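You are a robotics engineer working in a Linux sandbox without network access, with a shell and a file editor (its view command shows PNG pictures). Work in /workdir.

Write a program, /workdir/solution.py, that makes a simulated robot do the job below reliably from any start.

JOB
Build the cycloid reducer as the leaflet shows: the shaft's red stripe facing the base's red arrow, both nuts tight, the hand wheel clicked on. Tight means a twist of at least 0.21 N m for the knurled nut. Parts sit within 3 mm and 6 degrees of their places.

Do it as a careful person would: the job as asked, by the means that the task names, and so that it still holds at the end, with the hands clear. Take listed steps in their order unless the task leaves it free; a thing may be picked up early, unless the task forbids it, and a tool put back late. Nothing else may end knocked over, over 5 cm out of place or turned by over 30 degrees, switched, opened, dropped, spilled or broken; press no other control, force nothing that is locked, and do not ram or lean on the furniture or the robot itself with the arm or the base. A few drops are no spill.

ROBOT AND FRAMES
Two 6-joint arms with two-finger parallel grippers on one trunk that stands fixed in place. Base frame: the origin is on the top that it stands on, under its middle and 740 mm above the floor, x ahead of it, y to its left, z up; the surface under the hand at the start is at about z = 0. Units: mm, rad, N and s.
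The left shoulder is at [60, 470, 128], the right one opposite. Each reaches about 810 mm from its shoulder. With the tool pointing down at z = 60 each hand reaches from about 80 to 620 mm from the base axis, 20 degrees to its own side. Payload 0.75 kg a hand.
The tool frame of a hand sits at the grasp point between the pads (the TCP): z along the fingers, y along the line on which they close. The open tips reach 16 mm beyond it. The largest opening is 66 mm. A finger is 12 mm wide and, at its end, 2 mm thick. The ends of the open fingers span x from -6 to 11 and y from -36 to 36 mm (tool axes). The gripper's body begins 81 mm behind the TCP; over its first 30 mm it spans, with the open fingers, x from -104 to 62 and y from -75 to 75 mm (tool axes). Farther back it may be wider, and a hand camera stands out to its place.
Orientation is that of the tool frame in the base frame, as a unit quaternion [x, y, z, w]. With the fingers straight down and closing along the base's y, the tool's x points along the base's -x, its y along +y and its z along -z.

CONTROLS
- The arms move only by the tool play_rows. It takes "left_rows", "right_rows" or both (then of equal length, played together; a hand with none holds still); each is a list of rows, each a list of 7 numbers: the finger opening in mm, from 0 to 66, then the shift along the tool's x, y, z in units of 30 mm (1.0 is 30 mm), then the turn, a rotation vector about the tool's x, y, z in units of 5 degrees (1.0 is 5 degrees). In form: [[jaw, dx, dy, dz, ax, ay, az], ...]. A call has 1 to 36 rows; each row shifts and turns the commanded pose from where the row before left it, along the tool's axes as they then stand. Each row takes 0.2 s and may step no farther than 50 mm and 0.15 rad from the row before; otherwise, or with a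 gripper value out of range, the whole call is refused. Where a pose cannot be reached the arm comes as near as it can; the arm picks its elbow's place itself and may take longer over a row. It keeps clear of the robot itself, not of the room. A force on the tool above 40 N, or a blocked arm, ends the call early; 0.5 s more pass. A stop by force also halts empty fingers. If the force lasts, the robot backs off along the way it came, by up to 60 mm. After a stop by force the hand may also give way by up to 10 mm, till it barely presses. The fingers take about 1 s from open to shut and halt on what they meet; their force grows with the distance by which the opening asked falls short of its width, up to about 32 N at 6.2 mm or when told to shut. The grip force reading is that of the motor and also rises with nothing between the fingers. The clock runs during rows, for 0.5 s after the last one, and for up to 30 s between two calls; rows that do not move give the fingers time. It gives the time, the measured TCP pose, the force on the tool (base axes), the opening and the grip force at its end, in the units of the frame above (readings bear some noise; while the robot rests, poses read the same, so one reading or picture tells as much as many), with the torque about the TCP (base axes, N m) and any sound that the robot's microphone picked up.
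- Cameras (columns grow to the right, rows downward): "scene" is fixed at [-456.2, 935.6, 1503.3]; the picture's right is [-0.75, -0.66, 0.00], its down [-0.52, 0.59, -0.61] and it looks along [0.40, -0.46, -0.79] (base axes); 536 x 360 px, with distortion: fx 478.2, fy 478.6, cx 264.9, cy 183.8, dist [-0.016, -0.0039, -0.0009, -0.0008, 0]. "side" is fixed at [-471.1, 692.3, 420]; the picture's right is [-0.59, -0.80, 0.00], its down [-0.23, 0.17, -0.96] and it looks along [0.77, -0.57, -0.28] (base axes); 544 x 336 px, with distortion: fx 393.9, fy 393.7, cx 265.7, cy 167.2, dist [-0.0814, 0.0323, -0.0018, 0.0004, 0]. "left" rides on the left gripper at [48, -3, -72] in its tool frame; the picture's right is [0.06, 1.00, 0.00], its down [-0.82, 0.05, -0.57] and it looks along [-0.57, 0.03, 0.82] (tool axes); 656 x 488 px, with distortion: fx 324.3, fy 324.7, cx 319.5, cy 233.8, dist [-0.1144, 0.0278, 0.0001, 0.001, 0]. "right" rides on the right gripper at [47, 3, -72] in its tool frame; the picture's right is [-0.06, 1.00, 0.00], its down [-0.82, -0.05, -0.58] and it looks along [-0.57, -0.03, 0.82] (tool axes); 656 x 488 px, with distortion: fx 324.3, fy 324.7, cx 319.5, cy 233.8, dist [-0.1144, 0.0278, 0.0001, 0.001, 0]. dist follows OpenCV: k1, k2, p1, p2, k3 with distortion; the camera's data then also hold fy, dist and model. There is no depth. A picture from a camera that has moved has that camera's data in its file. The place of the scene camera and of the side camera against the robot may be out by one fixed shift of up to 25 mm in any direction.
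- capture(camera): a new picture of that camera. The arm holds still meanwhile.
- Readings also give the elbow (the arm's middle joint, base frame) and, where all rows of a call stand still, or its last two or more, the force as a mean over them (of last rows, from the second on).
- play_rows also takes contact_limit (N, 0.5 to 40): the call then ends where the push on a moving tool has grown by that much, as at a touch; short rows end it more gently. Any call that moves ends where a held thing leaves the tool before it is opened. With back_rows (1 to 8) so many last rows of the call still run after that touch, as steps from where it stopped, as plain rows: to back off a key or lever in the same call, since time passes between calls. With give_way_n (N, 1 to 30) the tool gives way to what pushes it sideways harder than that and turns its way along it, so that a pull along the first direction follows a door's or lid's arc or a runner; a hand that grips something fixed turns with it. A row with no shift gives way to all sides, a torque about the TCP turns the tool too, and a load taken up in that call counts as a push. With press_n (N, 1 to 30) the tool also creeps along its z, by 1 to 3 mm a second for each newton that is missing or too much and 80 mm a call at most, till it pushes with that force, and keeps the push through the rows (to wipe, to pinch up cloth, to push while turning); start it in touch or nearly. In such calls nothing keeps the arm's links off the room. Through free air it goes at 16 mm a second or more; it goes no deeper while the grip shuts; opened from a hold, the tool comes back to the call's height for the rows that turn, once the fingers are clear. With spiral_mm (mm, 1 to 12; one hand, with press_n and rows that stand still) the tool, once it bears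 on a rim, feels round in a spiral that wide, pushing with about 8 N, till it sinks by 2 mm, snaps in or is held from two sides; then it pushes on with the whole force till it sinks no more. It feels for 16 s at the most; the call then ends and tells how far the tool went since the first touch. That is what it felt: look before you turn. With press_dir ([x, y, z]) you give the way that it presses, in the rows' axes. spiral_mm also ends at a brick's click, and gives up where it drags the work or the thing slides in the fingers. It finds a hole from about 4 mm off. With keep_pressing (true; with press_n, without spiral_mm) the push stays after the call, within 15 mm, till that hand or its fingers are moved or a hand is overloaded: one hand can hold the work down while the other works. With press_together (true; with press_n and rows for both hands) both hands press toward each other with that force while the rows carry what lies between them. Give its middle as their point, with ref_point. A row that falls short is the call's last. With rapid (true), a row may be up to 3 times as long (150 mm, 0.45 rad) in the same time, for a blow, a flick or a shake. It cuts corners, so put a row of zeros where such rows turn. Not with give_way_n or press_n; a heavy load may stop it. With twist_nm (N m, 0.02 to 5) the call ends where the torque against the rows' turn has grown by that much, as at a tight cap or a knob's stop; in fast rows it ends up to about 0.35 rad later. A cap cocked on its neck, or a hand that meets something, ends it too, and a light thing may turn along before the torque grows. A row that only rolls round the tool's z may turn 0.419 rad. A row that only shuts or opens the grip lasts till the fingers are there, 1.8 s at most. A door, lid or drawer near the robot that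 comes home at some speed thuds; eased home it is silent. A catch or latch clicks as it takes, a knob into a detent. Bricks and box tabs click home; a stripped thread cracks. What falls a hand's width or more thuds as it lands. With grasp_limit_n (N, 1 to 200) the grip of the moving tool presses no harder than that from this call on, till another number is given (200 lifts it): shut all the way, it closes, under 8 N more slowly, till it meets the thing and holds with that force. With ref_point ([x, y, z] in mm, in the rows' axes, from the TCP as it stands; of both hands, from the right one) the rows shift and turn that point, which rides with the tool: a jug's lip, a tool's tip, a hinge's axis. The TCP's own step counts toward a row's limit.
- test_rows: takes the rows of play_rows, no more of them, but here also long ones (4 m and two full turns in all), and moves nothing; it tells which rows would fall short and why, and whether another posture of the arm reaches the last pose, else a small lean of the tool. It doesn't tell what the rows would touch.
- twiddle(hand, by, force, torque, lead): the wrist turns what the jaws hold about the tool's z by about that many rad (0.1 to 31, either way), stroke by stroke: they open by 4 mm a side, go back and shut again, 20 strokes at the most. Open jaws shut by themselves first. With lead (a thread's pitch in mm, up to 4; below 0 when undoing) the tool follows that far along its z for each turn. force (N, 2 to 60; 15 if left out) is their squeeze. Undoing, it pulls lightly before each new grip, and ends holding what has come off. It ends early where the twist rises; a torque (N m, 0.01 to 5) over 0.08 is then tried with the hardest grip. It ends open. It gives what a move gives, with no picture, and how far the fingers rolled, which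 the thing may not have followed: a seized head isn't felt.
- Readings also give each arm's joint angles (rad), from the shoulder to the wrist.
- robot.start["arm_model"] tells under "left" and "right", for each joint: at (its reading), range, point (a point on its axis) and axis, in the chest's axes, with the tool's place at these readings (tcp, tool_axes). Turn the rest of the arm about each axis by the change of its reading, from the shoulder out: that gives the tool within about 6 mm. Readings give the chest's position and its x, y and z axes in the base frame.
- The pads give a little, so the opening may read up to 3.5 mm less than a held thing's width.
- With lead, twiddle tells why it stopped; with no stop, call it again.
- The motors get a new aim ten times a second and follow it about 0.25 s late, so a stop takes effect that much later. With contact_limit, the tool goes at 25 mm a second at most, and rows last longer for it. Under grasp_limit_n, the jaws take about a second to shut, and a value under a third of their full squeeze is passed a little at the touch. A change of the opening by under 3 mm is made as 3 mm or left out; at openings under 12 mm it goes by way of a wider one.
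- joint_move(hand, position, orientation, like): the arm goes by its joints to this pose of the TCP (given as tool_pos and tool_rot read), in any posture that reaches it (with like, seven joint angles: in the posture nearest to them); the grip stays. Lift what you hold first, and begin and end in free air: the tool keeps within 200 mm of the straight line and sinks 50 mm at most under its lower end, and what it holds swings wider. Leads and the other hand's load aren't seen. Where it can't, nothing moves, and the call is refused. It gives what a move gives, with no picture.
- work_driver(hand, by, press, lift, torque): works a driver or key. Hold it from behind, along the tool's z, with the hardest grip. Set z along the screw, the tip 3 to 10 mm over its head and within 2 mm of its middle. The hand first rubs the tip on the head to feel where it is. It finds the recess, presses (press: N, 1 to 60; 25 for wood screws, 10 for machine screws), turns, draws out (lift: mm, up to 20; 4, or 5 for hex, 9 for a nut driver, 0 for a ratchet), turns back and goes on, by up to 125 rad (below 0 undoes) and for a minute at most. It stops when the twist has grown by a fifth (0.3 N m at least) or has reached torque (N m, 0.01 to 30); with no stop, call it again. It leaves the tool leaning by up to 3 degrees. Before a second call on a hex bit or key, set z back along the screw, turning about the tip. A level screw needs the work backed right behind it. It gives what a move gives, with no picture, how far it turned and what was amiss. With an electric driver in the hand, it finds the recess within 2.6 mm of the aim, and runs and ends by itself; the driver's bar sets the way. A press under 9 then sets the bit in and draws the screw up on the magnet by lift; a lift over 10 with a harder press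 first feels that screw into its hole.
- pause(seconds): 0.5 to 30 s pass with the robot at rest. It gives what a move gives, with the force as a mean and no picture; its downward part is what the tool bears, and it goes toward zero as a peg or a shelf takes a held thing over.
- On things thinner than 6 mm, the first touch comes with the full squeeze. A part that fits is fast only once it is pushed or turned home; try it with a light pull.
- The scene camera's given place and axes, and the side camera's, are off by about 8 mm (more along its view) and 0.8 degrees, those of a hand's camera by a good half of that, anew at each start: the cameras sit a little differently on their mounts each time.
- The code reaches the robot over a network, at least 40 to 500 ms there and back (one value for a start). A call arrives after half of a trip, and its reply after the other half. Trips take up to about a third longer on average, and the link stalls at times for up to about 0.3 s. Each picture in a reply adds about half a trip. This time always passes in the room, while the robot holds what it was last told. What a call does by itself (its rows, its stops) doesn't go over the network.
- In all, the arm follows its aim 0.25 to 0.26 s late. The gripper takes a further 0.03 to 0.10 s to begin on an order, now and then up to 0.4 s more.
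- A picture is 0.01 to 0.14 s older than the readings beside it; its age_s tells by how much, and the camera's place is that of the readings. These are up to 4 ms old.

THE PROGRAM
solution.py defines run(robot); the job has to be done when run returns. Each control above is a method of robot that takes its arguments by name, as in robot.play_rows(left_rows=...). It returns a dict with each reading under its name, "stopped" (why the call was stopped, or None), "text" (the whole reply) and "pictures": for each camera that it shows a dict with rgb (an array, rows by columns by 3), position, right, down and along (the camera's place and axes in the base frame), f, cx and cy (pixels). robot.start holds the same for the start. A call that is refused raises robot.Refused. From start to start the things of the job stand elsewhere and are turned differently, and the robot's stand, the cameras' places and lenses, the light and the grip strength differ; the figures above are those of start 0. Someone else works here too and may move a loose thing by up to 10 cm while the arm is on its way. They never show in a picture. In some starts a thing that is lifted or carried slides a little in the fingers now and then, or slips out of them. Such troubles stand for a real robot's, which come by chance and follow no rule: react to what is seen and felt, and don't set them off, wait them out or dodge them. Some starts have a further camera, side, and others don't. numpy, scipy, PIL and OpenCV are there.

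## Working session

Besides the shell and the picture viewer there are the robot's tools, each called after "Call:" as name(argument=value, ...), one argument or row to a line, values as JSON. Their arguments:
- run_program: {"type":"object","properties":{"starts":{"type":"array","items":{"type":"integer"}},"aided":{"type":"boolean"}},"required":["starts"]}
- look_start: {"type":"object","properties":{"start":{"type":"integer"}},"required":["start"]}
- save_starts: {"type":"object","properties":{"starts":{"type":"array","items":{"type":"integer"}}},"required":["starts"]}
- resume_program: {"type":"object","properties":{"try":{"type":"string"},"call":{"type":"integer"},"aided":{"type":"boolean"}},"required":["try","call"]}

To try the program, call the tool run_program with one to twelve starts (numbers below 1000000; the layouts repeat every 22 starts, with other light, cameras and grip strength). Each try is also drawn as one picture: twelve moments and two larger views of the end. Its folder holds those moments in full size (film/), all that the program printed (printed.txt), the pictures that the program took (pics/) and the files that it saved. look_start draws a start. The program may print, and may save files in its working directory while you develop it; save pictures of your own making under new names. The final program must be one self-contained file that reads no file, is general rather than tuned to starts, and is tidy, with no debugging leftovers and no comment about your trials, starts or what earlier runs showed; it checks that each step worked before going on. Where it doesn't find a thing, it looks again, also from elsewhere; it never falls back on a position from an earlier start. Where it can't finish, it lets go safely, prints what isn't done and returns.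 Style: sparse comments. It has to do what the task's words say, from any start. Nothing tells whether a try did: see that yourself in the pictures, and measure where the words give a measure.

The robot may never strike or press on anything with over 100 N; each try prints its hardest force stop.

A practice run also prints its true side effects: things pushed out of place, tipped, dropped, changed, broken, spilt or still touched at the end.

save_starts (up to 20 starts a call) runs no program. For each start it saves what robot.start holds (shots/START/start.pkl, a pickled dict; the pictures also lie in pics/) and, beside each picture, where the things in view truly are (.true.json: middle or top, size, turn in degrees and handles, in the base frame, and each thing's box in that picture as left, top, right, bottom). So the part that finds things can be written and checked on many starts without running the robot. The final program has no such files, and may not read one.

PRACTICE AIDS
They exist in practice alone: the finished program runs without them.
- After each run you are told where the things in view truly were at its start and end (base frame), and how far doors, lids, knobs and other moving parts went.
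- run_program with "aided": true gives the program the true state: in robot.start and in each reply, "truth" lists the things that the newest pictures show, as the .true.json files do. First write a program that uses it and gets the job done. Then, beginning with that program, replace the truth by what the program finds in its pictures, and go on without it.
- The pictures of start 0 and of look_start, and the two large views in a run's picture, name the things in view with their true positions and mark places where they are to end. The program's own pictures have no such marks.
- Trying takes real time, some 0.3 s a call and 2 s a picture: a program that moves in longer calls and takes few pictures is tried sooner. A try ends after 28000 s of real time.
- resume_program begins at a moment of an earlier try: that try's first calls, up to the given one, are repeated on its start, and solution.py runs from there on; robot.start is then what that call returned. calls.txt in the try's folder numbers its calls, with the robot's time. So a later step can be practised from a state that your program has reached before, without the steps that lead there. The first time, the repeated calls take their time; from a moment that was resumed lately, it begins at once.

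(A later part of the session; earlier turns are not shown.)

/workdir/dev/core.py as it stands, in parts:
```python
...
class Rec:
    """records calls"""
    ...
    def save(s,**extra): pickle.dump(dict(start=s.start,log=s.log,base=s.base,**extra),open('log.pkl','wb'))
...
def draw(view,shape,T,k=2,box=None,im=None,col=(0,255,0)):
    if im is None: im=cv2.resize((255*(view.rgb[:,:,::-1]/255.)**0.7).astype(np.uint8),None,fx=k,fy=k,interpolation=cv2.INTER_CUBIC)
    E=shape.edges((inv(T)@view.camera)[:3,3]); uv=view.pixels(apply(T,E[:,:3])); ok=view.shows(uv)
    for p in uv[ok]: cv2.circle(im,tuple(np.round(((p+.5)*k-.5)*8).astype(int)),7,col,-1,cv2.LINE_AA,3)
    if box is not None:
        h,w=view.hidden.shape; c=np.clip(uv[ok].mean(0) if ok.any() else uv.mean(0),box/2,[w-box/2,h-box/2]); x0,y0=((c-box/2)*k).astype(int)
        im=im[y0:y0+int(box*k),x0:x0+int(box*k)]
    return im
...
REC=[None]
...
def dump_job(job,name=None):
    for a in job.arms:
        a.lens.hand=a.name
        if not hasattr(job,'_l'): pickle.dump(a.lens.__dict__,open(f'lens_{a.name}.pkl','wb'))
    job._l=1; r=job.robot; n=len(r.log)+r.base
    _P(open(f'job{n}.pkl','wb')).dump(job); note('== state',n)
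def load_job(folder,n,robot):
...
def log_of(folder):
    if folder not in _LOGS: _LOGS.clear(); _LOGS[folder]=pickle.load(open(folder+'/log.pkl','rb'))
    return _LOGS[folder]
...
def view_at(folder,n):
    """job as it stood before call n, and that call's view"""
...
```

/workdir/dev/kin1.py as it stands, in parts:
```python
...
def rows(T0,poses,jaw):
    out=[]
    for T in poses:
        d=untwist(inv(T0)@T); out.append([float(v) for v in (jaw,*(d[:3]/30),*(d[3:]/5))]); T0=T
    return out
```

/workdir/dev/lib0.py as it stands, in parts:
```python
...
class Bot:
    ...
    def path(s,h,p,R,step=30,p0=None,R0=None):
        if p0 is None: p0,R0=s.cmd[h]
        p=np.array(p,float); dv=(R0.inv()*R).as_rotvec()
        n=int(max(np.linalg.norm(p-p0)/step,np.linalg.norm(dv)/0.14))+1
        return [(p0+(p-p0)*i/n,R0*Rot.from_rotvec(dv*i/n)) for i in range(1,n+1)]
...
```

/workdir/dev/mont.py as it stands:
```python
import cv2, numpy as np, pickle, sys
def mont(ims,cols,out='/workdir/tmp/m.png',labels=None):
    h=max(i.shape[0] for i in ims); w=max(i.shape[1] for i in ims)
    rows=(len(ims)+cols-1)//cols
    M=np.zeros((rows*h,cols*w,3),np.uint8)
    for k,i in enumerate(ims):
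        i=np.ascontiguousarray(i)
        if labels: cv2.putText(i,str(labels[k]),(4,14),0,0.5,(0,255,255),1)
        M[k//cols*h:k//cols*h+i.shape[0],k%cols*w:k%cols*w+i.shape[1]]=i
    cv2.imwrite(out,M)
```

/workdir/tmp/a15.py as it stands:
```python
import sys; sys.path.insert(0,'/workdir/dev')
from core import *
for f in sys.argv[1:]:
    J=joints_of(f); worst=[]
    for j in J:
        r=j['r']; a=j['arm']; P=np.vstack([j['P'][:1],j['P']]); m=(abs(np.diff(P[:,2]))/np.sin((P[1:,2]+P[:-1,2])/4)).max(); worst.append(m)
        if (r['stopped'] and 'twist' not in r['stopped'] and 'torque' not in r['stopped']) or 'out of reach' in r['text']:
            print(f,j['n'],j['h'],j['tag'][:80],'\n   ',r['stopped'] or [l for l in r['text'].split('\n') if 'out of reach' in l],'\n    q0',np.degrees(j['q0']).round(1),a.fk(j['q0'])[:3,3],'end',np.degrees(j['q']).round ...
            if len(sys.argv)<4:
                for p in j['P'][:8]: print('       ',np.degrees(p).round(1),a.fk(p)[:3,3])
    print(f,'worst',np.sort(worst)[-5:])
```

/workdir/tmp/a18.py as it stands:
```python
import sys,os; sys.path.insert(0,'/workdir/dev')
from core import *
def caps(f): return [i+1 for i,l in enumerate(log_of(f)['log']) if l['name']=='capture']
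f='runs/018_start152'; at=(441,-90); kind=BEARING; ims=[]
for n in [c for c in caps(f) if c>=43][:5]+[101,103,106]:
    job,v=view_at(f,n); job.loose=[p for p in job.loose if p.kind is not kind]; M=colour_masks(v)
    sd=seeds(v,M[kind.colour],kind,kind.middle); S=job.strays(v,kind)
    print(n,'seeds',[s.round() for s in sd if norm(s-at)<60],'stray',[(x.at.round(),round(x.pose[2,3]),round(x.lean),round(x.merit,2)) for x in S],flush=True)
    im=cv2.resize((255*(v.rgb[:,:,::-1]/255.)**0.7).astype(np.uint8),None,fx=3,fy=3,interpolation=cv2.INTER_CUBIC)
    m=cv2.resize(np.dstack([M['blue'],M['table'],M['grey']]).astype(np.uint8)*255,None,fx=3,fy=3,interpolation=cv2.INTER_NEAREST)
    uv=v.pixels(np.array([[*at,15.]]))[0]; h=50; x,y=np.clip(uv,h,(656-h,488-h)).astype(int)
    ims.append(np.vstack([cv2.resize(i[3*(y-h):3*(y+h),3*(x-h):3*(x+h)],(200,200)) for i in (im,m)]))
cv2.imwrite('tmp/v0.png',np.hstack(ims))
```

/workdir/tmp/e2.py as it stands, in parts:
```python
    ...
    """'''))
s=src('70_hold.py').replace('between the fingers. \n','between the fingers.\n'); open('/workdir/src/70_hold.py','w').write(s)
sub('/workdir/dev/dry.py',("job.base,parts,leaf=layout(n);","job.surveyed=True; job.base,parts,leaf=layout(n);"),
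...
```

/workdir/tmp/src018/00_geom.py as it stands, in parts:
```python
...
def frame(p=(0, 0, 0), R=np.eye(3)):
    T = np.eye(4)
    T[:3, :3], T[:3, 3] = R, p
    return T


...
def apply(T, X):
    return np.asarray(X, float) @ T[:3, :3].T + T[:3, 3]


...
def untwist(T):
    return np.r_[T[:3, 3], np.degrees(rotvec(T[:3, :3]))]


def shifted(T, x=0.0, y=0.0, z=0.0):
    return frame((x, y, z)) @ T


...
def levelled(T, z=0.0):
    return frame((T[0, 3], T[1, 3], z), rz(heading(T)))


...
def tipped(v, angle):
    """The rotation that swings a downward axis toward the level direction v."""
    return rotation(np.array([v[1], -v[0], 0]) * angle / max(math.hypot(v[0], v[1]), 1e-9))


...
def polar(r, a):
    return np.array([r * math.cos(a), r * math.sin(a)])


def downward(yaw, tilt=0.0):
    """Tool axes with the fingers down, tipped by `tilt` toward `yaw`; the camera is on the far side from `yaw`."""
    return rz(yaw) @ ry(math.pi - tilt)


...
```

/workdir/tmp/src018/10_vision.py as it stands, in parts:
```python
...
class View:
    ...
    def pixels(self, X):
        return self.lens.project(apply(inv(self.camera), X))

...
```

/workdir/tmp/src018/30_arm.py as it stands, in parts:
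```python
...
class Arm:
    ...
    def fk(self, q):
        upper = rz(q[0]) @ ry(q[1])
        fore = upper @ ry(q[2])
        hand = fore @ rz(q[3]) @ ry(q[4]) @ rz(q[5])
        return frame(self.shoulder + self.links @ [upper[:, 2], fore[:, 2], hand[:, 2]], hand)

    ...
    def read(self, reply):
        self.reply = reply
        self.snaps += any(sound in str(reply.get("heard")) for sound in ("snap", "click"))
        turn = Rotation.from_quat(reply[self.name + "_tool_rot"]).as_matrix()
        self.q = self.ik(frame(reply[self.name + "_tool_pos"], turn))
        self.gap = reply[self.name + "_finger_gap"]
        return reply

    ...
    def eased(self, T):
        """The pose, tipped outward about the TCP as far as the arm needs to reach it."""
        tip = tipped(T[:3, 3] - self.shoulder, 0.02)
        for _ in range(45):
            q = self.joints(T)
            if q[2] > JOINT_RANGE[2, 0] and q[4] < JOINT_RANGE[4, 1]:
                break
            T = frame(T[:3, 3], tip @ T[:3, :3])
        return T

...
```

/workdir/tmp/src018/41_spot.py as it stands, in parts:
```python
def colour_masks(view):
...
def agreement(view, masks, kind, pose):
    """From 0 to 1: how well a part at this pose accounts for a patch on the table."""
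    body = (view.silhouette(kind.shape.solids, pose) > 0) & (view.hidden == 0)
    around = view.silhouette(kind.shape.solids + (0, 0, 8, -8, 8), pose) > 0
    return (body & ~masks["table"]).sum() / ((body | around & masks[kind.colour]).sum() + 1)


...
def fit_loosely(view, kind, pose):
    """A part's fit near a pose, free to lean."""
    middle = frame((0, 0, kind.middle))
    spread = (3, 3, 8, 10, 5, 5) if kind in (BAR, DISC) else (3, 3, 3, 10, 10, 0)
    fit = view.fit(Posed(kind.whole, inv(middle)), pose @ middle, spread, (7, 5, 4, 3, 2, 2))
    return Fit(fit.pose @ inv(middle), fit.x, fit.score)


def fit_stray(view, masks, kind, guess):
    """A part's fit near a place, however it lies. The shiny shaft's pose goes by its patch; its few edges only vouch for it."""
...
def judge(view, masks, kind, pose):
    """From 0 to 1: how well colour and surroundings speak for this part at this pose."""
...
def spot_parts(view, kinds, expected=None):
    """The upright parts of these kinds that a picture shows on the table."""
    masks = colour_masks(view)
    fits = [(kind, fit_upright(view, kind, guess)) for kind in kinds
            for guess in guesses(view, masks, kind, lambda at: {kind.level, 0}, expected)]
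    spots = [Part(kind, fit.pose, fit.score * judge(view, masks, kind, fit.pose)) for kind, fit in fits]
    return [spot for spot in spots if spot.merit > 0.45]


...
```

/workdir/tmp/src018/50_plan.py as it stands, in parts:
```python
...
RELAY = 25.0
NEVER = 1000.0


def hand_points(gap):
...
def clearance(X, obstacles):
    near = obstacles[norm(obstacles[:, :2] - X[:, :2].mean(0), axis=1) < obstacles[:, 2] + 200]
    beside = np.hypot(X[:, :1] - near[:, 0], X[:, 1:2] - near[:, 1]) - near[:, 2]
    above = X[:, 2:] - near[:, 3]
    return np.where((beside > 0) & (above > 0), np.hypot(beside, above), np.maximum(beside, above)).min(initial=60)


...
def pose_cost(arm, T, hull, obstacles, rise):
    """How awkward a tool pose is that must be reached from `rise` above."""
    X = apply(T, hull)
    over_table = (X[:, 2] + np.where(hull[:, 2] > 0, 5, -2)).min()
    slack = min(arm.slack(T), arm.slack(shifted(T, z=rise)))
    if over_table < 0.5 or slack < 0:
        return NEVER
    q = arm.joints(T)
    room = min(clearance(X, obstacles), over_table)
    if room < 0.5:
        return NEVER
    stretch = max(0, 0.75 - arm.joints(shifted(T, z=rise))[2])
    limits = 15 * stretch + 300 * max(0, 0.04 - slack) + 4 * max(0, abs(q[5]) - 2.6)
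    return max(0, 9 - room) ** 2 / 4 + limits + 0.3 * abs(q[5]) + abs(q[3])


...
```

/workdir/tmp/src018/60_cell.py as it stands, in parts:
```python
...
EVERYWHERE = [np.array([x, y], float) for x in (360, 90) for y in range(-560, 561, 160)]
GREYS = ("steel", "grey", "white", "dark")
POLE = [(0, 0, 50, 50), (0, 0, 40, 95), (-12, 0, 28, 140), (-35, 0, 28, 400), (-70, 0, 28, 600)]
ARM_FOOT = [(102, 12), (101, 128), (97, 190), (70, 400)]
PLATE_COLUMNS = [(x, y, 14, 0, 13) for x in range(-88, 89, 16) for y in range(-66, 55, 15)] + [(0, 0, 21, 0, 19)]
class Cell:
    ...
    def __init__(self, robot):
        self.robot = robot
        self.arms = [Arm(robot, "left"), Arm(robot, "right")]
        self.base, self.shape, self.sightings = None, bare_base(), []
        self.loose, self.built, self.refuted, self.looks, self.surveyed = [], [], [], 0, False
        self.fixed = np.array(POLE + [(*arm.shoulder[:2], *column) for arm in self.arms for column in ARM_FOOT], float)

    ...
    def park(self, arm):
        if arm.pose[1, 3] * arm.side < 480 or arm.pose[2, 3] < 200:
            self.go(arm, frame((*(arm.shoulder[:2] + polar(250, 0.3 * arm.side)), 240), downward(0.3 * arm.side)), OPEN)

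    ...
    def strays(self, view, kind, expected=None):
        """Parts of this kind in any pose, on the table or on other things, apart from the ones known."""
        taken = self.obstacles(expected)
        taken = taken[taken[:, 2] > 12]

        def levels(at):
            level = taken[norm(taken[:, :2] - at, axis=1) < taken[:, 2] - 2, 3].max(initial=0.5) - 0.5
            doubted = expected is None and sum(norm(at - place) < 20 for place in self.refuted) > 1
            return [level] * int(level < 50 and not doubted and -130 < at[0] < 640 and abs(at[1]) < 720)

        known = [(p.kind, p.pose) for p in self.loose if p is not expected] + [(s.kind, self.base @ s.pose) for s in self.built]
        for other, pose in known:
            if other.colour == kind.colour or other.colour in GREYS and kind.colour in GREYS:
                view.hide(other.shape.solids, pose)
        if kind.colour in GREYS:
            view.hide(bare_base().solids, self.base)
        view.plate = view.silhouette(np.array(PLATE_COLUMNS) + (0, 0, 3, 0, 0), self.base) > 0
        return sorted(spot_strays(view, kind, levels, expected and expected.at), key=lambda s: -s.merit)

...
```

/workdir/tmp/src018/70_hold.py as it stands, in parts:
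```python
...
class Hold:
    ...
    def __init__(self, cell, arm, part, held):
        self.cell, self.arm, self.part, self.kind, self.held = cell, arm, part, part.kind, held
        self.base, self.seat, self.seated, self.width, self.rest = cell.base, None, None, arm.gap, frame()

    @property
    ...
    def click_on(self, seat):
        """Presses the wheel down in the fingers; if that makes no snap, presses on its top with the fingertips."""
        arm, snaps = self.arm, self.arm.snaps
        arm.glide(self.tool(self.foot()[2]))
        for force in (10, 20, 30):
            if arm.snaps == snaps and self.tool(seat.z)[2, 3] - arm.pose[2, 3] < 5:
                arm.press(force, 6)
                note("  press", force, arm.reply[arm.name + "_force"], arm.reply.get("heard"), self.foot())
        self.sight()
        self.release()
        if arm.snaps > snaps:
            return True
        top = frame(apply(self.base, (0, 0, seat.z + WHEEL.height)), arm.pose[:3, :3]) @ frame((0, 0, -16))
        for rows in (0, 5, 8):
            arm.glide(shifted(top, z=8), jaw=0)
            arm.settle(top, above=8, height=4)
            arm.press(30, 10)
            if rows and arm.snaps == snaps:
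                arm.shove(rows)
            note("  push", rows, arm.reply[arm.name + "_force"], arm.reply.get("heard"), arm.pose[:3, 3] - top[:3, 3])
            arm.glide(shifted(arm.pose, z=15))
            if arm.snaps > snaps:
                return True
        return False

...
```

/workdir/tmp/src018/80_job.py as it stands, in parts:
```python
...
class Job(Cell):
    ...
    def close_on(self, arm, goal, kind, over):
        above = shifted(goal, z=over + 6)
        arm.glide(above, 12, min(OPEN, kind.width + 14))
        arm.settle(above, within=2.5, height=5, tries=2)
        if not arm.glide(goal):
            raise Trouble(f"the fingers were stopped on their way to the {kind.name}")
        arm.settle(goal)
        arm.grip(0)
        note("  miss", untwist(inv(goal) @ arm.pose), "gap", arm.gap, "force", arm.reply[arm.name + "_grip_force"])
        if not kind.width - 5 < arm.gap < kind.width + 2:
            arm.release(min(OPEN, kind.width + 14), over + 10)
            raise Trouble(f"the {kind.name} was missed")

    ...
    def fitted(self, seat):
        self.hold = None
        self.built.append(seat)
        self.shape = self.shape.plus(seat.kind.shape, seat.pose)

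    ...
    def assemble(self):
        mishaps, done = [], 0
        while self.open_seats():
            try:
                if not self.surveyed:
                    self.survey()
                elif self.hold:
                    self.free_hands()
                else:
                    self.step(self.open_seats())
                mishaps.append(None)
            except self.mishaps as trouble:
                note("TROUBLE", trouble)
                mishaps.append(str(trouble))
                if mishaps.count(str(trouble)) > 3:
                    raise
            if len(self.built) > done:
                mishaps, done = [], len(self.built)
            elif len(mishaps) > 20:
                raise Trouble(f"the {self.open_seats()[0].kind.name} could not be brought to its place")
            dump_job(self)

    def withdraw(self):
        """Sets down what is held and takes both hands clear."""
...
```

View /workdir/tmp/v0.png

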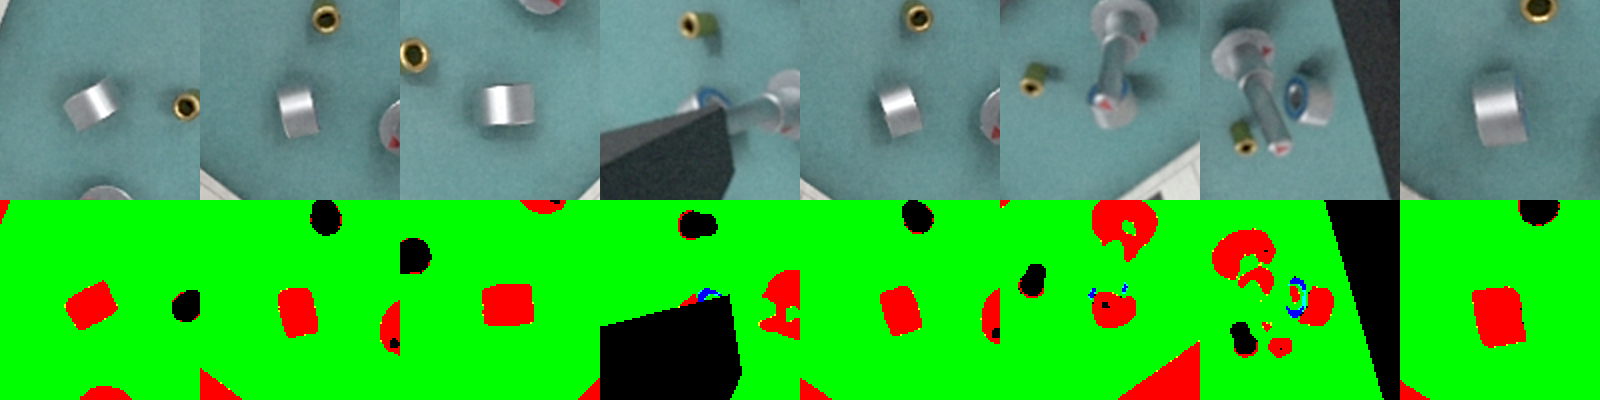

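```bash
cd /workdir; cat dev/sub.py; cat tmp/sol_build.py; python - <<'E'
def sub(f,a,b):
    s=open(f).read(); assert s.count(a)==1,(f,a,s.count(a)); open(f,'w').write(s.replace(a,b))
sub('src/30_arm.py','''        """The pose, tipped outward about the TCP as far as the arm needs to reach it."""
        tip = tipped(T[:3, 3] - self.shoulder, 0.02)
''','''        """The pose, kept off the arm's own foot and tipped outward about the TCP as far as the arm needs to reach it."""
        out = (T[:3, 3] - self.shoulder)[:2]
        T, tip = shifted(T, *(out * max(0, np.interp(T[2, 3], (25, 45), (115, 136)) / norm(out) - 1))), tipped(out, 0.02)
''')
sub('src/80_job.py','above = shifted(goal, z=over + 6)','above = arm.eased(shifted(goal, z=over + 6))')
sub('src/80_job.py','mishaps.count(str(trouble)) > 3','mishaps.count(str(trouble)) > 5')
sub('src/80_job.py','len(mishaps) > 20','len(mishaps) > 30')
sub('src/70_hold.py','''        self.base, self.seat, self.seated, self.width, self.rest = cell.base, None, None, arm.gap, frame()
''','''        self.base, self.seat, self.seated, self.rest = cell.base, None, None, frame()
        self.width, self.snaps = arm.gap, arm.snaps
''')
sub('src/70_hold.py','arm, snaps = self.arm, self.arm.snaps','arm, snaps = self.arm, self.snaps')
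sub('src/41_spot.py','''    masks = colour_masks(view)
    fits = [fit_stray(''','''    masks = colour_masks(view)
    if kind is BEARING:
        masks["blue"] |= masks["grey"]  # on its rim it shows only steel
    fits = [fit_stray(''')
sub('src/60_cell.py','GREYS = ("steel", "grey", "white", "dark")','GREYS = (BEARING, SHAFT, BUSH, BAR, NUT, STAND, REST)')
sub('src/60_cell.py','other.colour in GREYS and kind.colour in GREYS','other in GREYS and kind in GREYS')
sub('src/60_cell.py','if kind.colour in GREYS:','if kind in GREYS:')
sub('src/60_cell.py','''POLE = [(0, 0, 50, 50), (0, 0, 40, 95), (-12, 0, 28, 140), (-35, 0, 28, 400), (-70, 0, 28, 600)]
''','')
sub('src/60_cell.py','np.array(POLE + [(*arm.shoulder[:2], *column) for arm in self.arms for column in ARM_FOOT], float)','np.vstack([POLE, *((*arm.shoulder[:2], *column) for arm in self.arms for column in ARM_FOOT)])')
sub('src/50_plan.py','''NEVER = 1000.0
''','''NEVER = 1000.0
POLE = np.array([(0, 0, 50, 50), (0, 0, 40, 95), (-12, 0, 28, 140), (-35, 0, 28, 400), (-70, 0, 28, 600)], float)
''')
sub('src/50_plan.py','''    return max(0, 9 - room) ** 2 / 4 + limits''','''    room = min(room, 3 + clearance(apply(arm.fk(q), hull), POLE))  # the robot guards its pole by the pose that it reads
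    return max(0, 9 - room) ** 2 / 4 + limits''')
E
python tmp/a18.py
```

```text
def sub(p,*pairs):
    p=p if p.startswith('/') else '/workdir/src/'+p; s=open(p).read()
    for a,b in pairs:
        assert s.count(a)==1,(p,a,s.count(a))
        s=s.replace(a,b)
    open(p,'w').write(s)
def src(p): return open('/workdir/src/'+p).read()
def span(p,a,b=None):
    s=src(p); i=s.index(a); return s[i:s.index(b,i)] if b else s[i:]
import os; os.environ['OMP_NUM_THREADS']=os.environ['OPENBLAS_NUM_THREADS']='1'
import sys; sys.path.insert(0,'/workdir/dev')
from core import *
def run(robot):
    robot=REC[0]=Rec(robot)
    try:
        job=Job(robot); job.build()
        for arm in job.arms: job.park(arm)
    except Trouble as t: print('TROUBLE',t)
    finally: robot.save()
45 seeds [] stray [(array([452., -92.]), 15, 89, np.float64(0.73))]
47 seeds [] stray [(array([452., -95.]), 15, 88, np.float64(0.69))]
49 seeds [] stray [(array([450., -96.]), 14, 90, np.float64(0.64)), (array([ 370., -304.]), 13, 86, np.float64(0.45))]
52 seeds [array([435., -86.])] stray []
55 seeds [] stray [(array([451., -95.]), 16, 92, np.float64(0.69)), (array([ 372., -303.]), 14, 88, np.float64(0.57)), (array([ 322., -302.]), 14, 88, np.float64(0.53)), (array([ 226., -191.]), 29, 95, np.float64(0.49))]
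101 seeds [array([434., -84.])] stray [(array([ 329., -165.]), 25, 40, np.float64(0.52))]
103 seeds [array([437., -91.])] stray [(array([ 441., -101.]), 11, 61, np.float64(0.58))]
106 seeds [] stray [(array([453., -94.]), 13, 88, np.float64(0.54))]
```

```bash
cd /workdir; python - <<'E'
exec(open('dev/sub.py').read())
sub('60_cell.py',('''        for other, pose in known:
''','''        known += [(REST, levelled(pose)) for other, pose in known if other is BAR and 6 < pose[2, 3] < 18]
        for other, pose in known:
'''))
E
cat > tmp/a18.py <<'E'
import sys,os; sys.path.insert(0,'/workdir/dev')
from core import *
f='runs/018_start152'; at=(451,-94); kind=BEARING; ims=[]
for n in [45,47,49,55,101,103,106]:
    job,v=view_at(f,n); job.loose=[p for p in job.loose if p.kind is not kind]
    S=job.strays(v,kind); M=colour_masks(v); M['blue']|=M['grey']
    print(n,[(x.at.round(),round(x.pose[2,3]),round(x.lean),round(x.merit,2),'edge',round(fit_loosely(v,kind,x.pose).score,2),'agr',round(agreement(v,M,kind,x.pose),2),'judge',round(judge(v,M,kind,x.pose),2)) for x in S],flush=True)
    im=None
    for x in S or [None]: im=draw(v,kind.whole,x.pose,4,im=im) if x else cv2.resize((255*(v.rgb[:,:,::-1]/255.)**0.7).astype(np.uint8),None,fx=4,fy=4)
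    uv=v.pixels(np.array([[*at,15.]]))[0]; h=36; x,y=np.clip(uv,h,(656-h,488-h)).astype(int)
    ims.append(im[4*(y-h):4*(y+h),4*(x-h):4*(x+h)])
cv2.imwrite('tmp/v0.png',np.hstack(ims))
E
python tmp/a18.py | sed -E 's/np.float64\(([^)]*)\)/\1/g'
```

```text
45 [(array([452., -92.]), 15, 89, 0.73, 'edge', 0.78, 'agr', 0.77, 'judge', 1)]
47 [(array([452., -95.]), 15, 88, 0.69, 'edge', 0.86, 'agr', 0.77, 'judge', 1)]
49 [(array([450., -96.]), 14, 90, 0.64, 'edge', 0.7, 'agr', 0.76, 'judge', 1)]
55 [(array([451., -95.]), 16, 92, 0.69, 'edge', 0.8, 'agr', 0.77, 'judge', 1), (array([ 226., -191.]), 29, 95, 0.49, 'edge', 0.83, 'agr', 0.35, 'judge', 1)]
101 [(array([ 329., -165.]), 25, 40, 0.52, 'edge', 0.84, 'agr', 0.61, 'judge', 0.77)]
103 [(array([ 441., -101.]), 11, 61, 0.58, 'edge', 0.72, 'agr', 0.62, 'judge', 1)]
106 [(array([453., -94.]), 13, 88, 0.54, 'edge', 0.61, 'agr', 0.72, 'judge', 1)]
```

View /workdir/tmp/v0.png

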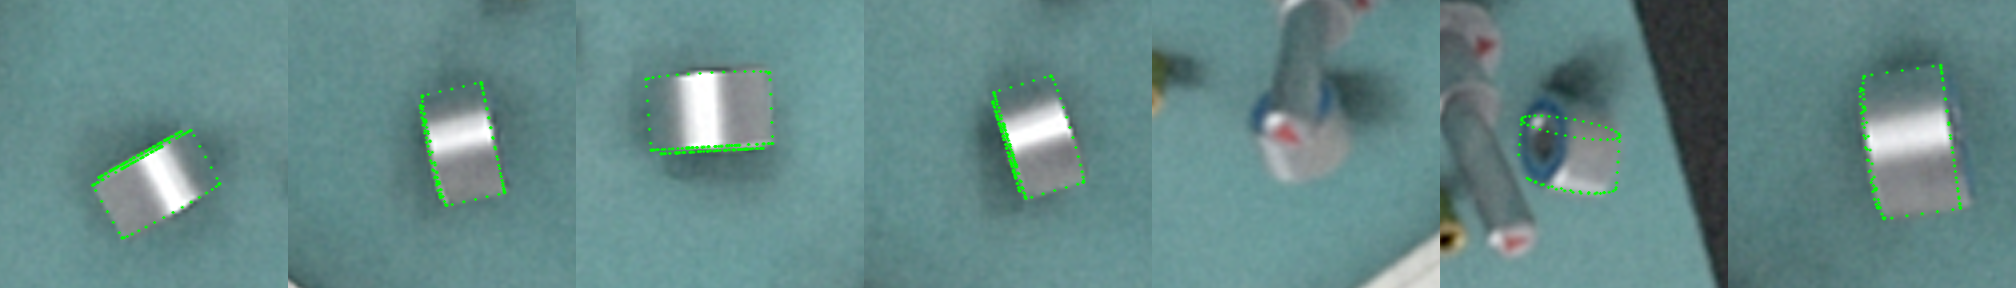

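```bash
cd /workdir; ls runs/018_start152/job*.pkl | head -5; ls runs/018_start141/job*.pkl | tail -20 | tr '\n' ' '; cat > tmp/resume.py <<'E'
import os; os.environ['OMP_NUM_THREADS']=os.environ['OPENBLAS_NUM_THREADS']='1'
import sys; sys.path.insert(0,'/workdir/dev')
import core
from core import *
FOLDER,N,STEPS='@F@',@N@,@S@
class Done(Exception): pass
def run(robot):
    r=core.REC[0]=core.Rec(robot); job=load_job('/workdir/runs/'+FOLDER,N,r); job.mishaps=(Trouble,robot.Refused,np.linalg.LinAlgError); n0=len(job.built); fitted=Job.fitted
    def stop(s,seat):
        fitted(s,seat)
        if len(s.built)>=n0+STEPS: dump_job(s); raise Done()
    Job.fitted=stop
    try: job.assemble(); job.withdraw()
    except Done: print('done')
    except Trouble as t: print('FAILED',t)
    finally: r.save()
E
cat > dev/mkresume.sh <<'E'
#!/bin/bash
sed "s/@F@/$1/; s/@N@/$2/; s/@S@/$3/" /workdir/tmp/resume.py > /workdir/solution.py
E
chmod +x dev/mkresume.sh; dev/mkresume.sh 018_start141 202 1
```

```text
runs/018_start152/job106.pkl
runs/018_start152/job153.pkl
runs/018_start152/job169.pkl
runs/018_start152/job216.pkl
runs/018_start152/job36.pkl
runs/018_start141/job109.pkl runs/018_start141/job125.pkl runs/018_start141/job145.pkl runs/018_start141/job163.pkl runs/018_start141/job181.pkl runs/018_start141/job202.pkl runs/018_start141/job204.pkl runs/018_start141/job206.pkl runs/018_start141/job208.pkl runs/018_start141/job32.pkl runs/018_start141/job49.pkl runs/018_start141/job69.pkl runs/018_start141/job89.pkl runs/018_start141/job91.pkl 
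```

Call:
resume_program(
  try="018_start141",
  call=202,
)

```text
start 141: the program ran to its end; ended at 551 s after 39 calls; force stops 0; side effects: none; picture: runs/020_start141/film.png
truly, at the start (base frame, mm): reducer base middle [270.0, 97.0, 44.0], turned -94.0 degrees; ball bearing middle [68.0, 319.0, 9.0], turned -166.0 degrees; cam shaft middle [300.0, 312.0, 44.0], turned -71.0 degrees; brass roller middle [167.0, 174.0, 9.0], turned 4.0 degrees; brass roller middle [259.0, -105.0, 9.0], turned 144.0 degrees; brass roller middle [103.0, -1.0, 9.0], turned 149.0 degrees; brass roller middle [426.0, 52.0, 9.0], turned 162.0 degrees; brass roller middle [79.0, -354.0, 9.0], turned -173.0 degrees; brass roller middle [68.0, -139.0, 9.0], turned 172.0 degrees; brass roller middle [153.0, -260.0, 9.0], turned 77.0 degrees; brass roller middle [132.0, -208.0, 9.0], turned -108.0 degrees; cam bush middle [152.0, -69.0, 12.0], turned 166.0 degrees; lobed disc middle [410.0, 446.0, 12.0], turned -179.0 degrees; spacer tube middle [123.0, 235.0, 24.0], turned 49.0 degrees; spacer tube middle [205.0, 342.0, 24.0], turned -156.0 degrees; bridge bar middle [340.0, -160.0, 17.0], turned -90.0 degrees
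truly, at the end (base frame, mm): reducer base middle [270.0, 96.0, 44.0], turned -94.0 degrees; ball bearing middle [277.0, 96.0, 23.0], turned 179.0 degrees; cam shaft middle [274.0, 96.0, 60.0], turned -94.0 degrees; brass roller middle [243.0, 133.0, 41.0], turned 19.0 degrees; brass roller middle [309.0, 58.0, 41.0], turned 148.0 degrees; brass roller middle [314.0, 129.0, 41.0], turned 135.0 degrees; brass roller middle [327.0, 93.0, 41.0], turned 18.0 degrees; brass roller middle [280.0, 146.0, 41.0], turned 92.0 degrees; brass roller middle [239.0, 63.0, 41.0], turned 151.0 degrees; brass roller middle [273.0, 46.0, 41.0], turned -63.0 degrees; brass roller middle [227.0, 100.0, 41.0], turned 43.0 degrees; cam bush middle [152.0, -69.0, 12.0], turned 166.0 degrees; lobed disc middle [410.0, 446.0, 12.0], turned -179.0 degrees; spacer tube middle [123.0, 235.0, 24.0], turned 49.0 degrees; spacer tube middle [205.0, 342.0, 24.0], turned -156.0 degrees; bridge bar middle [340.0, -160.0, 17.0], turned -90.0 degrees
done
```

```bash
cd /workdir; cut -c1-160 runs/020_start141/notes.txt | head -24; grep -E "^\[(3[2-9]|4[0-2])\]" runs/018_start152/notes.txt | cut -c1-150; ls runs/018_start152/job4*; dev/mkresume.sh 018_start152 42 30
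```

```text
[202] relay 21.26 1000.0 [160. -20.]
[205] pick roller right off [3.21 1.81] merit 0.81 lean 0.0 z -0.6
[205]   move [ 90. -40.] 18.05
[206]     settle [1.49 0.24] -0.44 [ 0.32 -0.14  0.11]
[207]     settle [0.38 2.21] -1.55 [ 1.13 -0.09  0.1 ]
[208]     settle [0.28 2.1 ] -1.45 [ 1.06 -0.06  0.18]
[209]     settle [0.22 0.4 ] -0.64 [ 0.19 -0.    0.25]
[210]   miss [-0.4  -0.24  0.52  0.14  0.12 -0.2 ] gap 13.0 force 22.7
[212]   held [-0.34 -0.08  0.46 -0.06  5.17  0.  ] 0.69 35
[214]   set down [-0.51  0.26  1.61  0.04  0.34  0.44] [2.0, -0.3, 8.0]
[217] == state 217
[220] pick roller left off [ 4.35 -3.92] merit 0.86 lean 0.0 z -0.29
[220]   move [285.   0.] 3.21
[221]     settle [2.5 2.5] 1.25 [0.29 0.11 0.41]
[222]     settle [ 0.29 -0.86] 1.69 [-0.31  0.04  0.01]
[223]     settle [-0.64  0.27] -2.8 [-0.21 -0.12  0.02]
[224]     settle [ 2.52 -0.61] -0.75 [-0.15 -0.09  0.41]
[225]     settle [-0.2   0.49] -0.55 [ 0.29 -0.1  -0.02]
[226]   miss [-0.05 -0.54  0.66  0.02  0.02 -0.09] gap 13.0 force 23.3
[228]   held [-0.51  0.    0.89  0.16  0.14  0.  ] 0.83 35
[228]   base [-0.82  0.76  1.04  0.28  0.39  0.06] 0.63 333
[228]   foot [-3.84 -0.8  59.82] [-2.8, 5.2, -6.3]
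[228]   lined up [-3.84 -0.8  59.82] cost 2.4
[229]     settle [-1.34  1.  ] -2.29 [ 0.04  0.1  -0.19]
[32] found stand [352.37  66.79] 1.0 lean 0.0
[32] found roller [  62.9  -126.54] 0.98 lean 0.0
[32] found roller [ 448.29 -379.43] 0.98 lean 0.0
[32] found bar [ 346.08 -358.67] 0.98 lean 0.0
[32] found nut [ 432.8  -253.45] 0.96 lean 0.0
[32] found roller [ 272.42 -405.04] 0.95 lean 0.0
[32] found roller [134.5  -92.28] 0.95 lean 0.0
[32] found bush [442.88  29.94] 0.95 lean 0.0
[32] found nut [ 366.03 -534.75] 0.94 lean 0.0
[32] found roller [ 399.1 -110.1] 0.94 lean 0.0
[32] found roller [ 390.65 -439.2 ] 0.94 lean 0.0
[32] found wheel [140.39 115.21] 0.93 lean 0.0
[32] found tube [451.6  98.1] 0.92 lean 0.0
[32] found tube [166.66 -28.02] 0.92 lean 0.0
[32] found guide [140.82 306.89] 0.91 lean 0.0
[32] found disc [322.83 416.63] 0.89 lean 0.0
[32] found shaft [407.   -32.76] 0.89 lean 0.0
[32] found roller [ 263.53 -470.69] 0.86 lean 0.0
[32] found bearing [454.66 -93.74] 0.84 lean 0.0
[36] found roller [ 180.92 -481.65] 0.95 lean 0.0
[36] == state 36
[38] pick bearing right off [-0.    0.79] merit 0.89 lean 0.0 z -0.38
[38]   move [45.  0.] 9.12
[39]     settle [-0.14 -0.2 ] -0.43 [-0.   -0.08  0.18]
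[40]     settle [-0.1  0.2] 0.37 [0.06 0.04 0.17]
[41]   miss [ 0.14  0.04 -0.87 -0.07 -0.05 -0.17] gap 29.0 force 23.4
[42] STOP time_s: 150.5 | left_force: [0.1, -0.7, 0.4] | left_wrist_torque: [0.01, -0.01, 0.01] | right_force: [-22.2, -18.8, -6.7] | right_wrist_torq
[42] TROUBLE the right arm was stopped on its way: stopped in row 6 (right hand): the held thing left the tool; the commanded pose is now the measured
[42] == state 42
[42] == state 42
runs/018_start152/job42.pkl
```

Call:
resume_program(
  try="018_start152",
  call=42,
)

```text
start 152: the program ran to its end; ended at 698 s after 237 calls; force stops 0; side effects: none; picture: runs/021_start152/film.png
truly, at the start (base frame, mm): reducer base middle [278.0, -92.0, 44.0], turned -95.0 degrees; ball bearing middle [451.0, -96.0, 9.0], turned 31.0 degrees; cam shaft middle [409.0, -35.0, 44.0], turned 84.0 degrees; brass roller middle [440.0, -381.0, 9.0], turned 148.0 degrees; brass roller middle [131.0, -90.0, 9.0], turned -27.0 degrees; brass roller middle [395.0, -112.0, 9.0], turned 82.0 degrees; brass roller middle [256.0, -471.0, 9.0], turned -37.0 degrees; brass roller middle [175.0, -478.0, 9.0], turned 34.0 degrees; brass roller middle [266.0, -405.0, 9.0], turned 73.0 degrees; brass roller middle [61.0, -124.0, 9.0], turned -118.0 degrees; brass roller middle [384.0, -440.0, 9.0], turned 129.0 degrees; cam bush middle [441.0, 28.0, 12.0], turned -14.0 degrees; lobed disc middle [324.0, 415.0, 12.0], turned -161.0 degrees; spacer tube middle [163.0, -28.0, 24.0], turned -102.0 degrees; spacer tube middle [450.0, 95.0, 24.0], turned -166.0 degrees; bridge bar middle [340.0, -360.0, 17.0], turned -90.0 degrees
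truly, at the end (base frame, mm): reducer base middle [278.0, -92.0, 44.0], turned -95.0 degrees; ball bearing middle [284.0, -93.0, 23.0], turned -84.0 degrees; cam shaft middle [281.0, -92.0, 60.0], turned -95.0 degrees; brass roller middle [333.0, -98.0, 41.0], turned 179.0 degrees; brass roller middle [322.0, -61.0, 41.0], turned -47.0 degrees; brass roller middle [289.0, -43.0, 41.0], turned 114.0 degrees; brass roller middle [245.0, -124.0, 41.0], turned 22.0 degrees; brass roller middle [175.0, -478.0, 9.0], turned 34.0 degrees; brass roller middle [279.0, -142.0, 41.0], turned 118.0 degrees; brass roller middle [252.0, -54.0, 41.0], turned -115.0 degrees; brass roller middle [234.0, -88.0, 41.0], turned 161.0 degrees; cam bush middle [441.0, 28.0, 12.0], turned -14.0 degrees; lobed disc middle [324.0, 415.0, 12.0], turned -161.0 degrees; spacer tube middle [163.0, -28.0, 24.0], turned -102.0 degrees; spacer tube middle [450.0, 95.0, 24.0], turned -166.0 degrees; bridge bar middle [340.0, -360.0, 17.0], turned -90.0 degrees
FAILED the right arm was stopped on its way: out of reach
```

```bash
cd /workdir; grep -nE "rescue|TROUBLE|STOP|relay|stray|set down" runs/021_start152/notes.txt | sed -E 's/time_s.*(right hand out)/\1/' | cut -c1-250; python tmp/a15.py runs/021_start152 x x x 2>&1 | cut -c1-330 | grep -A2 "relay" | head -40
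```

```text
1:[45] stray? bearing [452.11 -92.04] 0.7 lean 88.76
3:[47] rescue 150.6 87.09 [451.83 -93.65]
5:[49] rescue 150.8 91.79 [451.03 -91.63]
10:[56]   set down [ 0.17  0.16  1.12 -0.07  0.35 -0.06] [11.0, 7.1, 5.8]
13:[61] rescue 150.1 89.44 [ 427.65 -190.8 ]
15:[63] rescue 150.2 89.38 [ 427.39 -189.72]
20:[70]   set down [ 0.65 -0.26 -1.31  0.35 -0.58 -0.01] [-1.1, -1.1, 4.4]
23:[75] rescue 150.1 94.86 [ 269.89 -266.57]
25:[77] rescue 150.1 88.68 [ 268.4  -266.38]
30:[84]   set down [ 1.3  -0.42 -1.8   0.16 -0.42 -0.05] [0.1, 5.0, 7.0]
33:[89] rescue 2.3 84.82 [ 146.94 -161.28]
34:[93] rescue 2.3 84.82 [ 146.94 -161.28]
41:[103]   set down [ 1.29 -2.09  1.81 -0.88 -0.24 -0.26] [-2.1, 6.1, 3.4]
223:[264] relay 18.18 1000.0 [180.  20.]
230:[268] relay 18.19 1000.0 [180.  20.]
231:[269] STOP right hand out of reach, approached as far as the arm can: row 7 (row 7: the arm would meet the robot's body; short by 6.0 mm and 0.0 rad) | right joints allow a turn about the tool's z of: [0.0, -0.175]
232:[269] TROUBLE the right arm was stopped on its way: out of reach
234:[269] relay 19.68 1000.0 [180.  20.]
235:[271] STOP right hand out of reach, approached as far as the arm can: row 15 (row 15: the arm would meet the robot's body; short by 15.0 mm and 0.0 rad) | right joints allow a turn about the tool's z of: [2.618, 0.0]
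236:[271] TROUBLE the right arm was stopped on its way: out of reach
238:[271] relay 22.57 1000.0 [180.  20.]
239:[273] STOP right hand out of reach, approached as far as the arm can: row 19 (row 19: the arm would meet the robot's body; short by 16.0 mm and 0.0 rad) | right joints allow a turn about the tool's z of: [0.0, -2.618]
240:[273] TROUBLE the right arm was stopped on its way: out of reach
242:[273] relay 22.58 1000.0 [ 100. -120.]
243:[275] STOP right hand out of reach, approached as far as the arm can: row 17 (row 17: the arm would meet the robot's body; short by 16.0 mm and 0.0 rad) | right joints allow a turn about the tool's z of: [2.967, -3.142]
244:[275] TROUBLE the right arm was stopped on its way: out of reach
246:[275] relay 28.62 1000.0 [180.  20.]
247:[277] STOP right hand out of reach, approached as far as the arm can: row 24 (row 24: the arm would meet the robot's body; short by 14.0 mm and 0.0 rad) | right joints allow a turn about the tool's z of: [2.443, 0.0]
248:[277] TROUBLE the right arm was stopped on its way: out of reach
250:[277] relay 30.34 1000.0 [ 100. -120.]
251:[279] STOP right hand out of reach, approached as far as the arm can: row 26 (row 26: the arm would meet the robot's body; short by 5.0 mm and 0.0 rad) | right joints allow a turn about the tool's z of: [0.349, 0.0]
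252:[279] TROUBLE the right arm was stopped on its way: out of reach
```

```bash
cd /workdir; sed -n 1,45p runs/021_start152/notes.txt | cut -c1-150;  sed -n 222,232p runs/021_start152/notes.txt | cut -c1-150; cat > tmp/a19.py <<'E'
import sys,os; sys.path.insert(0,'/workdir/dev')
from core import *
f='runs/021_start152'; d=log_of(f); job=load_job(f,268,None); arm=job.arms[1]; print(arm.shoulder,np.degrees(arm.errors).round(1))
for l in d['log'][265-1-42:280-42]:
    r=l['r']
    if l['name']=='play_rows':
        arm.read(r); T=arm.fk(arm.q); P=arm.pose
        print(len(l['kw'].get('right_rows',[])),'q',np.degrees(arm.q).round(),'read r,z',norm(T[:2,3]-arm.shoulder[:2]).round(1),T[2,3].round(),'true',norm(P[:2,3]-arm.shoulder[:2]).round(1),P[2,3].round(),'tilt',round(math.degrees(math.acos(-P[2,2]))))
print([(p.at,norm(p.at-arm.shoulder[:2])) for p in job.loose if p.kind is ROLLER])
E
python tmp/a19.py
```

```text
[45] stray? bearing [452.11 -92.04] 0.7 lean 88.76
[47] pick bearing right off [-0.28 -1.61] merit 0.62 lean 87.09 z 13.93
[47] rescue 150.6 87.09 [451.83 -93.65]
[49] pick bearing right off [-0.8   2.03] merit 0.63 lean 91.79 z 15.9
[49] rescue 150.8 91.79 [451.03 -91.63]
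[50]     settle [0.7  0.22] -1.58 [ 0.06 -0.08 -0.07]
[51]     settle [ 0.36 -0.57] 0.15 [-0.28  0.14  0.17]
[52]   miss [-0.4   0.08 -0.46  0.23  0.09 -0.14] gap 29.0 force 23.0
[54]   held [ 0.43 -0.1  -0.18  0.12 -0.36  0.  ] 0.83 48
[56]   set down [ 0.17  0.16  1.12 -0.07  0.35 -0.06] [11.0, 7.1, 5.8]
[59] == state 59
[61] pick bearing right off [-13.32 -11.39] merit 0.63 lean 89.44 z 13.83
[61] rescue 150.1 89.44 [ 427.65 -190.8 ]
[63] pick bearing right off [-0.26  1.08] merit 0.67 lean 89.38 z 13.74
[63] rescue 150.2 89.38 [ 427.39 -189.72]
[64]     settle [-0.72 -0.97] -1.13 [-0.27  0.18 -0.05]
[65]     settle [-0.64 -0.43] -0.94 [-0.04  0.08  0.3 ]
[66]   miss [ 0.85  0.36  0.65 -0.14  0.16 -0.18] gap 29.0 force 22.9
[68]   held [ 0.3  -0.03  0.18 -0.02 -0.11  0.  ] 0.85 118
[70]   set down [ 0.65 -0.26 -1.31  0.35 -0.58 -0.01] [-1.1, -1.1, 4.4]
[73] == state 73
[75] pick bearing right off [ 8.78 -7.31] merit 0.49 lean 94.86 z 15.07
[75] rescue 150.1 94.86 [ 269.89 -266.57]
[77] pick bearing right off [-1.49  0.19] merit 0.69 lean 88.68 z 13.68
[77] rescue 150.1 88.68 [ 268.4  -266.38]
[78]     settle [-0.1  -0.87] 0.06 [-0.02 -0.06  0.2 ]
[79]     settle [-0.16  0.9 ] -0.49 [ 0.16 -0.13  0.11]
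[80]   miss [-0.36  0.68  0.39 -0.02 -0.12 -0.11] gap 29.0 force 22.3
[82]   held [ 0.49 -0.05 -0.07  0.08 -0.95  0.  ] 0.91 119
[84]   set down [ 1.3  -0.42 -1.8   0.16 -0.42 -0.05] [0.1, 5.0, 7.0]
[87] == state 87
[89] pick bearing right off [ 6.1  17.07] merit 0.65 lean 84.82 z 13.57
[89] rescue 2.3 84.82 [ 146.94 -161.28]
[93] rescue 2.3 84.82 [ 146.94 -161.28]
[94]     settle [ 0.34 -0.52] 1.09 [-0.1  -0.31 -0.28]
[95]     settle [ 1.72 -0.16] 0.72 [ 0.22 -0.41  0.12]
[96]     settle [1.07 0.79] 0.12 [ 0.52 -0.02 -0.09]
[97]     settle [0.63 0.78] 0.61 [ 0.59 -0.05 -0.16]
[98]   miss [-0.42  0.66 -1.31  0.17  0.45  0.33] gap 29.0 force 23.3
[101]   held [ 1.01  0.07 -1.05 -0.19 -3.23  0.  ] 0.77 111
[103]   set down [ 1.29 -2.09  1.81 -0.88 -0.24 -0.26] [-2.1, 6.1, 3.4]
[106] == state 106
[109] pick bearing right off [-1.61 -0.36] merit 0.88 lean 0.0 z 2.36
[109]   move [90.  0.] 9.15
[110]     settle [-0.25  0.99] 0.19 [-0.03  0.1   0.02]
[264] == state 264
[264] relay 18.18 1000.0 [180.  20.]
[266] pick roller right off [0.29 2.76] merit 0.66 lean 14.43 z -1.08
[266]   move [  0. -40.] 14.82
[266] REPLAN
[266] == state 266
[268] pick roller right off [ 0.09 -1.2 ] merit 0.84 lean 0.77 z -1.09
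[268] == state 268
[268] relay 18.19 1000.0 [180.  20.]
[269] STOP time_s: 654.5 | left_force: [-0.5, 0.3, -1.0] | left_wrist_torque: [0.01, 0.02, 0.01] | right_force: [4.4, -0.2, 7.5] | right_wrist_torque:
[269] TROUBLE the right arm was stopped on its way: out of reach
[  60.2 -469.9  128. ] [ 1.7  0.2  0.3 -3.1 -2.8 -0.5 -0.1 -0.   0.6 -0.1]
29 q [ -4.  10. 125.   1.  87.  -1.] read r,z 132.2 68.0 true 137.5 61.0 tilt 40
11 q [ -6.  23.  90.   3. 115.   1.] read r,z 247.5 158.0 true 252.4 150.0 tilt 46
10 q [ -4.   9. 124.   2.  89.  -1.] read r,z 132.5 75.0 true 137.7 68.0 tilt 40
19 q [-20.   4. 124.  11.  94.  10.] read r,z 132.5 105.0 true 134.2 96.0 tilt 40
23 q [ 12.   3. 125.  -7.  93. -13.] read r,z 124.8 100.0 true 133.4 94.0 tilt 40
21 q [-11.  -3. 126.   6.  90.   5.] read r,z 130.9 103.0 true 135.6 96.0 tilt 30
28 q [-35.   1. 127.  20.  92.  21.] read r,z 137.1 105.0 true 135.4 95.0 tilt 40
30 q [  2.  -0. 127.  -2.  85.  -8.] read r,z 133.6 86.0 true 141.3 80.0 tilt 30
[(array([ 181.79, -480.12]), np.float64(122.01606030323767))]
```

```bash
cd /workdir; cat > tmp/guard.py <<'E'
import os; os.environ['OMP_NUM_THREADS']=os.environ['OPENBLAS_NUM_THREADS']='1'
import sys; sys.path.insert(0,'/workdir/dev')
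from core import *
def run(robot):
    job=Job(robot); out=[]
    def probe(arm,poses,gap):
        T=arm.fk(arm.aim); rows=[]
        for P in poses:
            d=untwist(inv(T)@P); rows.append([float(v) for v in (gap,*d[:3]/30,*d[3:]/5)]); T=P
        return robot.test_rows(**{arm.name+'_rows':rows})['text']
    for arm in job.arms[::-1]:
        for wd in (range(-45,121,15) if arm.side<0 else range(-45,121,45)):
            w=math.radians(wd)*-arm.side
            job.go(arm,frame((*(arm.shoulder[:2]+polar(260,w)),200),downward(w)),OPEN)
            for tilt,z in itertools.product((-30,-40),(15,22,30,40,55,75,95,110,125)):
                R=downward(w,math.radians(tilt)); rs=np.r_[230,np.arange(190,88,-3)]
                out.append((arm.name,wd,tilt,z,rs,probe(arm,[frame((*(arm.shoulder[:2]+polar(r,w)),z),R) for r in rs],66)))
        job.park(arm)
    pickle.dump(out,open('guard.pkl','wb'))
E
cp tmp/guard.py solution.py
```

```text
(no output)
```

Call:
run_program(
  starts=[152],
  aided=true,
)

```text
start 152: the program ran to its end; ended at 167 s after 308 calls; force stops 0; side effects: none; picture: runs/022_start152/film.png
truly, at the start (base frame, mm): reducer base middle [278.0, -92.0, 44.0], turned -95.0 degrees; ball bearing middle [451.0, -96.0, 9.0], turned 31.0 degrees; cam shaft middle [409.0, -35.0, 44.0], turned 84.0 degrees; brass roller middle [440.0, -381.0, 9.0], turned 148.0 degrees; brass roller middle [131.0, -90.0, 9.0], turned -27.0 degrees; brass roller middle [395.0, -112.0, 9.0], turned 82.0 degrees; brass roller middle [256.0, -471.0, 9.0], turned -37.0 degrees; brass roller middle [175.0, -478.0, 9.0], turned 34.0 degrees; brass roller middle [266.0, -405.0, 9.0], turned 73.0 degrees; brass roller middle [61.0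, -124.0, 9.0], turned -118.0 degrees; brass roller middle [384.0, -440.0, 9.0], turned 129.0 degrees; cam bush middle [441.0, 28.0, 12.0], turned -14.0 degrees; lobed disc middle [324.0, 415.0, 12.0], turned -161.0 degrees; spacer tube middle [163.0, -28.0, 24.0], turned -102.0 degrees; spacer tube middle [450.0, 95.0, 24.0], turned -166.0 degrees; bridge bar middle [340.0, -360.0, 17.0], turned -90.0 degrees
truly, at the end (base frame, mm): reducer base middle [278.0, -92.0, 44.0], turned -95.0 degrees; ball bearing middle [451.0, -96.0, 9.0], turned 31.0 degrees; cam shaft middle [409.0, -35.0, 44.0], turned 84.0 degrees; brass roller middle [440.0, -381.0, 9.0], turned 148.0 degrees; brass roller middle [131.0, -90.0, 9.0], turned -27.0 degrees; brass roller middle [395.0, -112.0, 9.0], turned 82.0 degrees; brass roller middle [256.0, -471.0, 9.0], turned -37.0 degrees; brass roller middle [175.0, -478.0, 9.0], turned 34.0 degrees; brass roller middle [266.0, -405.0, 9.0], turned 73.0 degrees; brass roller middle [61.0, -124.0, 9.0], turned -118.0 degrees; brass roller middle [384.0, -440.0, 9.0], turned 129.0 degrees; cam bush middle [441.0, 28.0, 12.0], turned -14.0 degrees; lobed disc middle [324.0, 415.0, 12.0], turned -161.0 degrees; spacer tube middle [163.0, -28.0, 24.0], turned -102.0 degrees; spacer tube middle [450.0, 95.0, 24.0], turned -166.0 degrees; bridge bar middle [340.0, -360.0, 17.0], turned -90.0 degrees
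```

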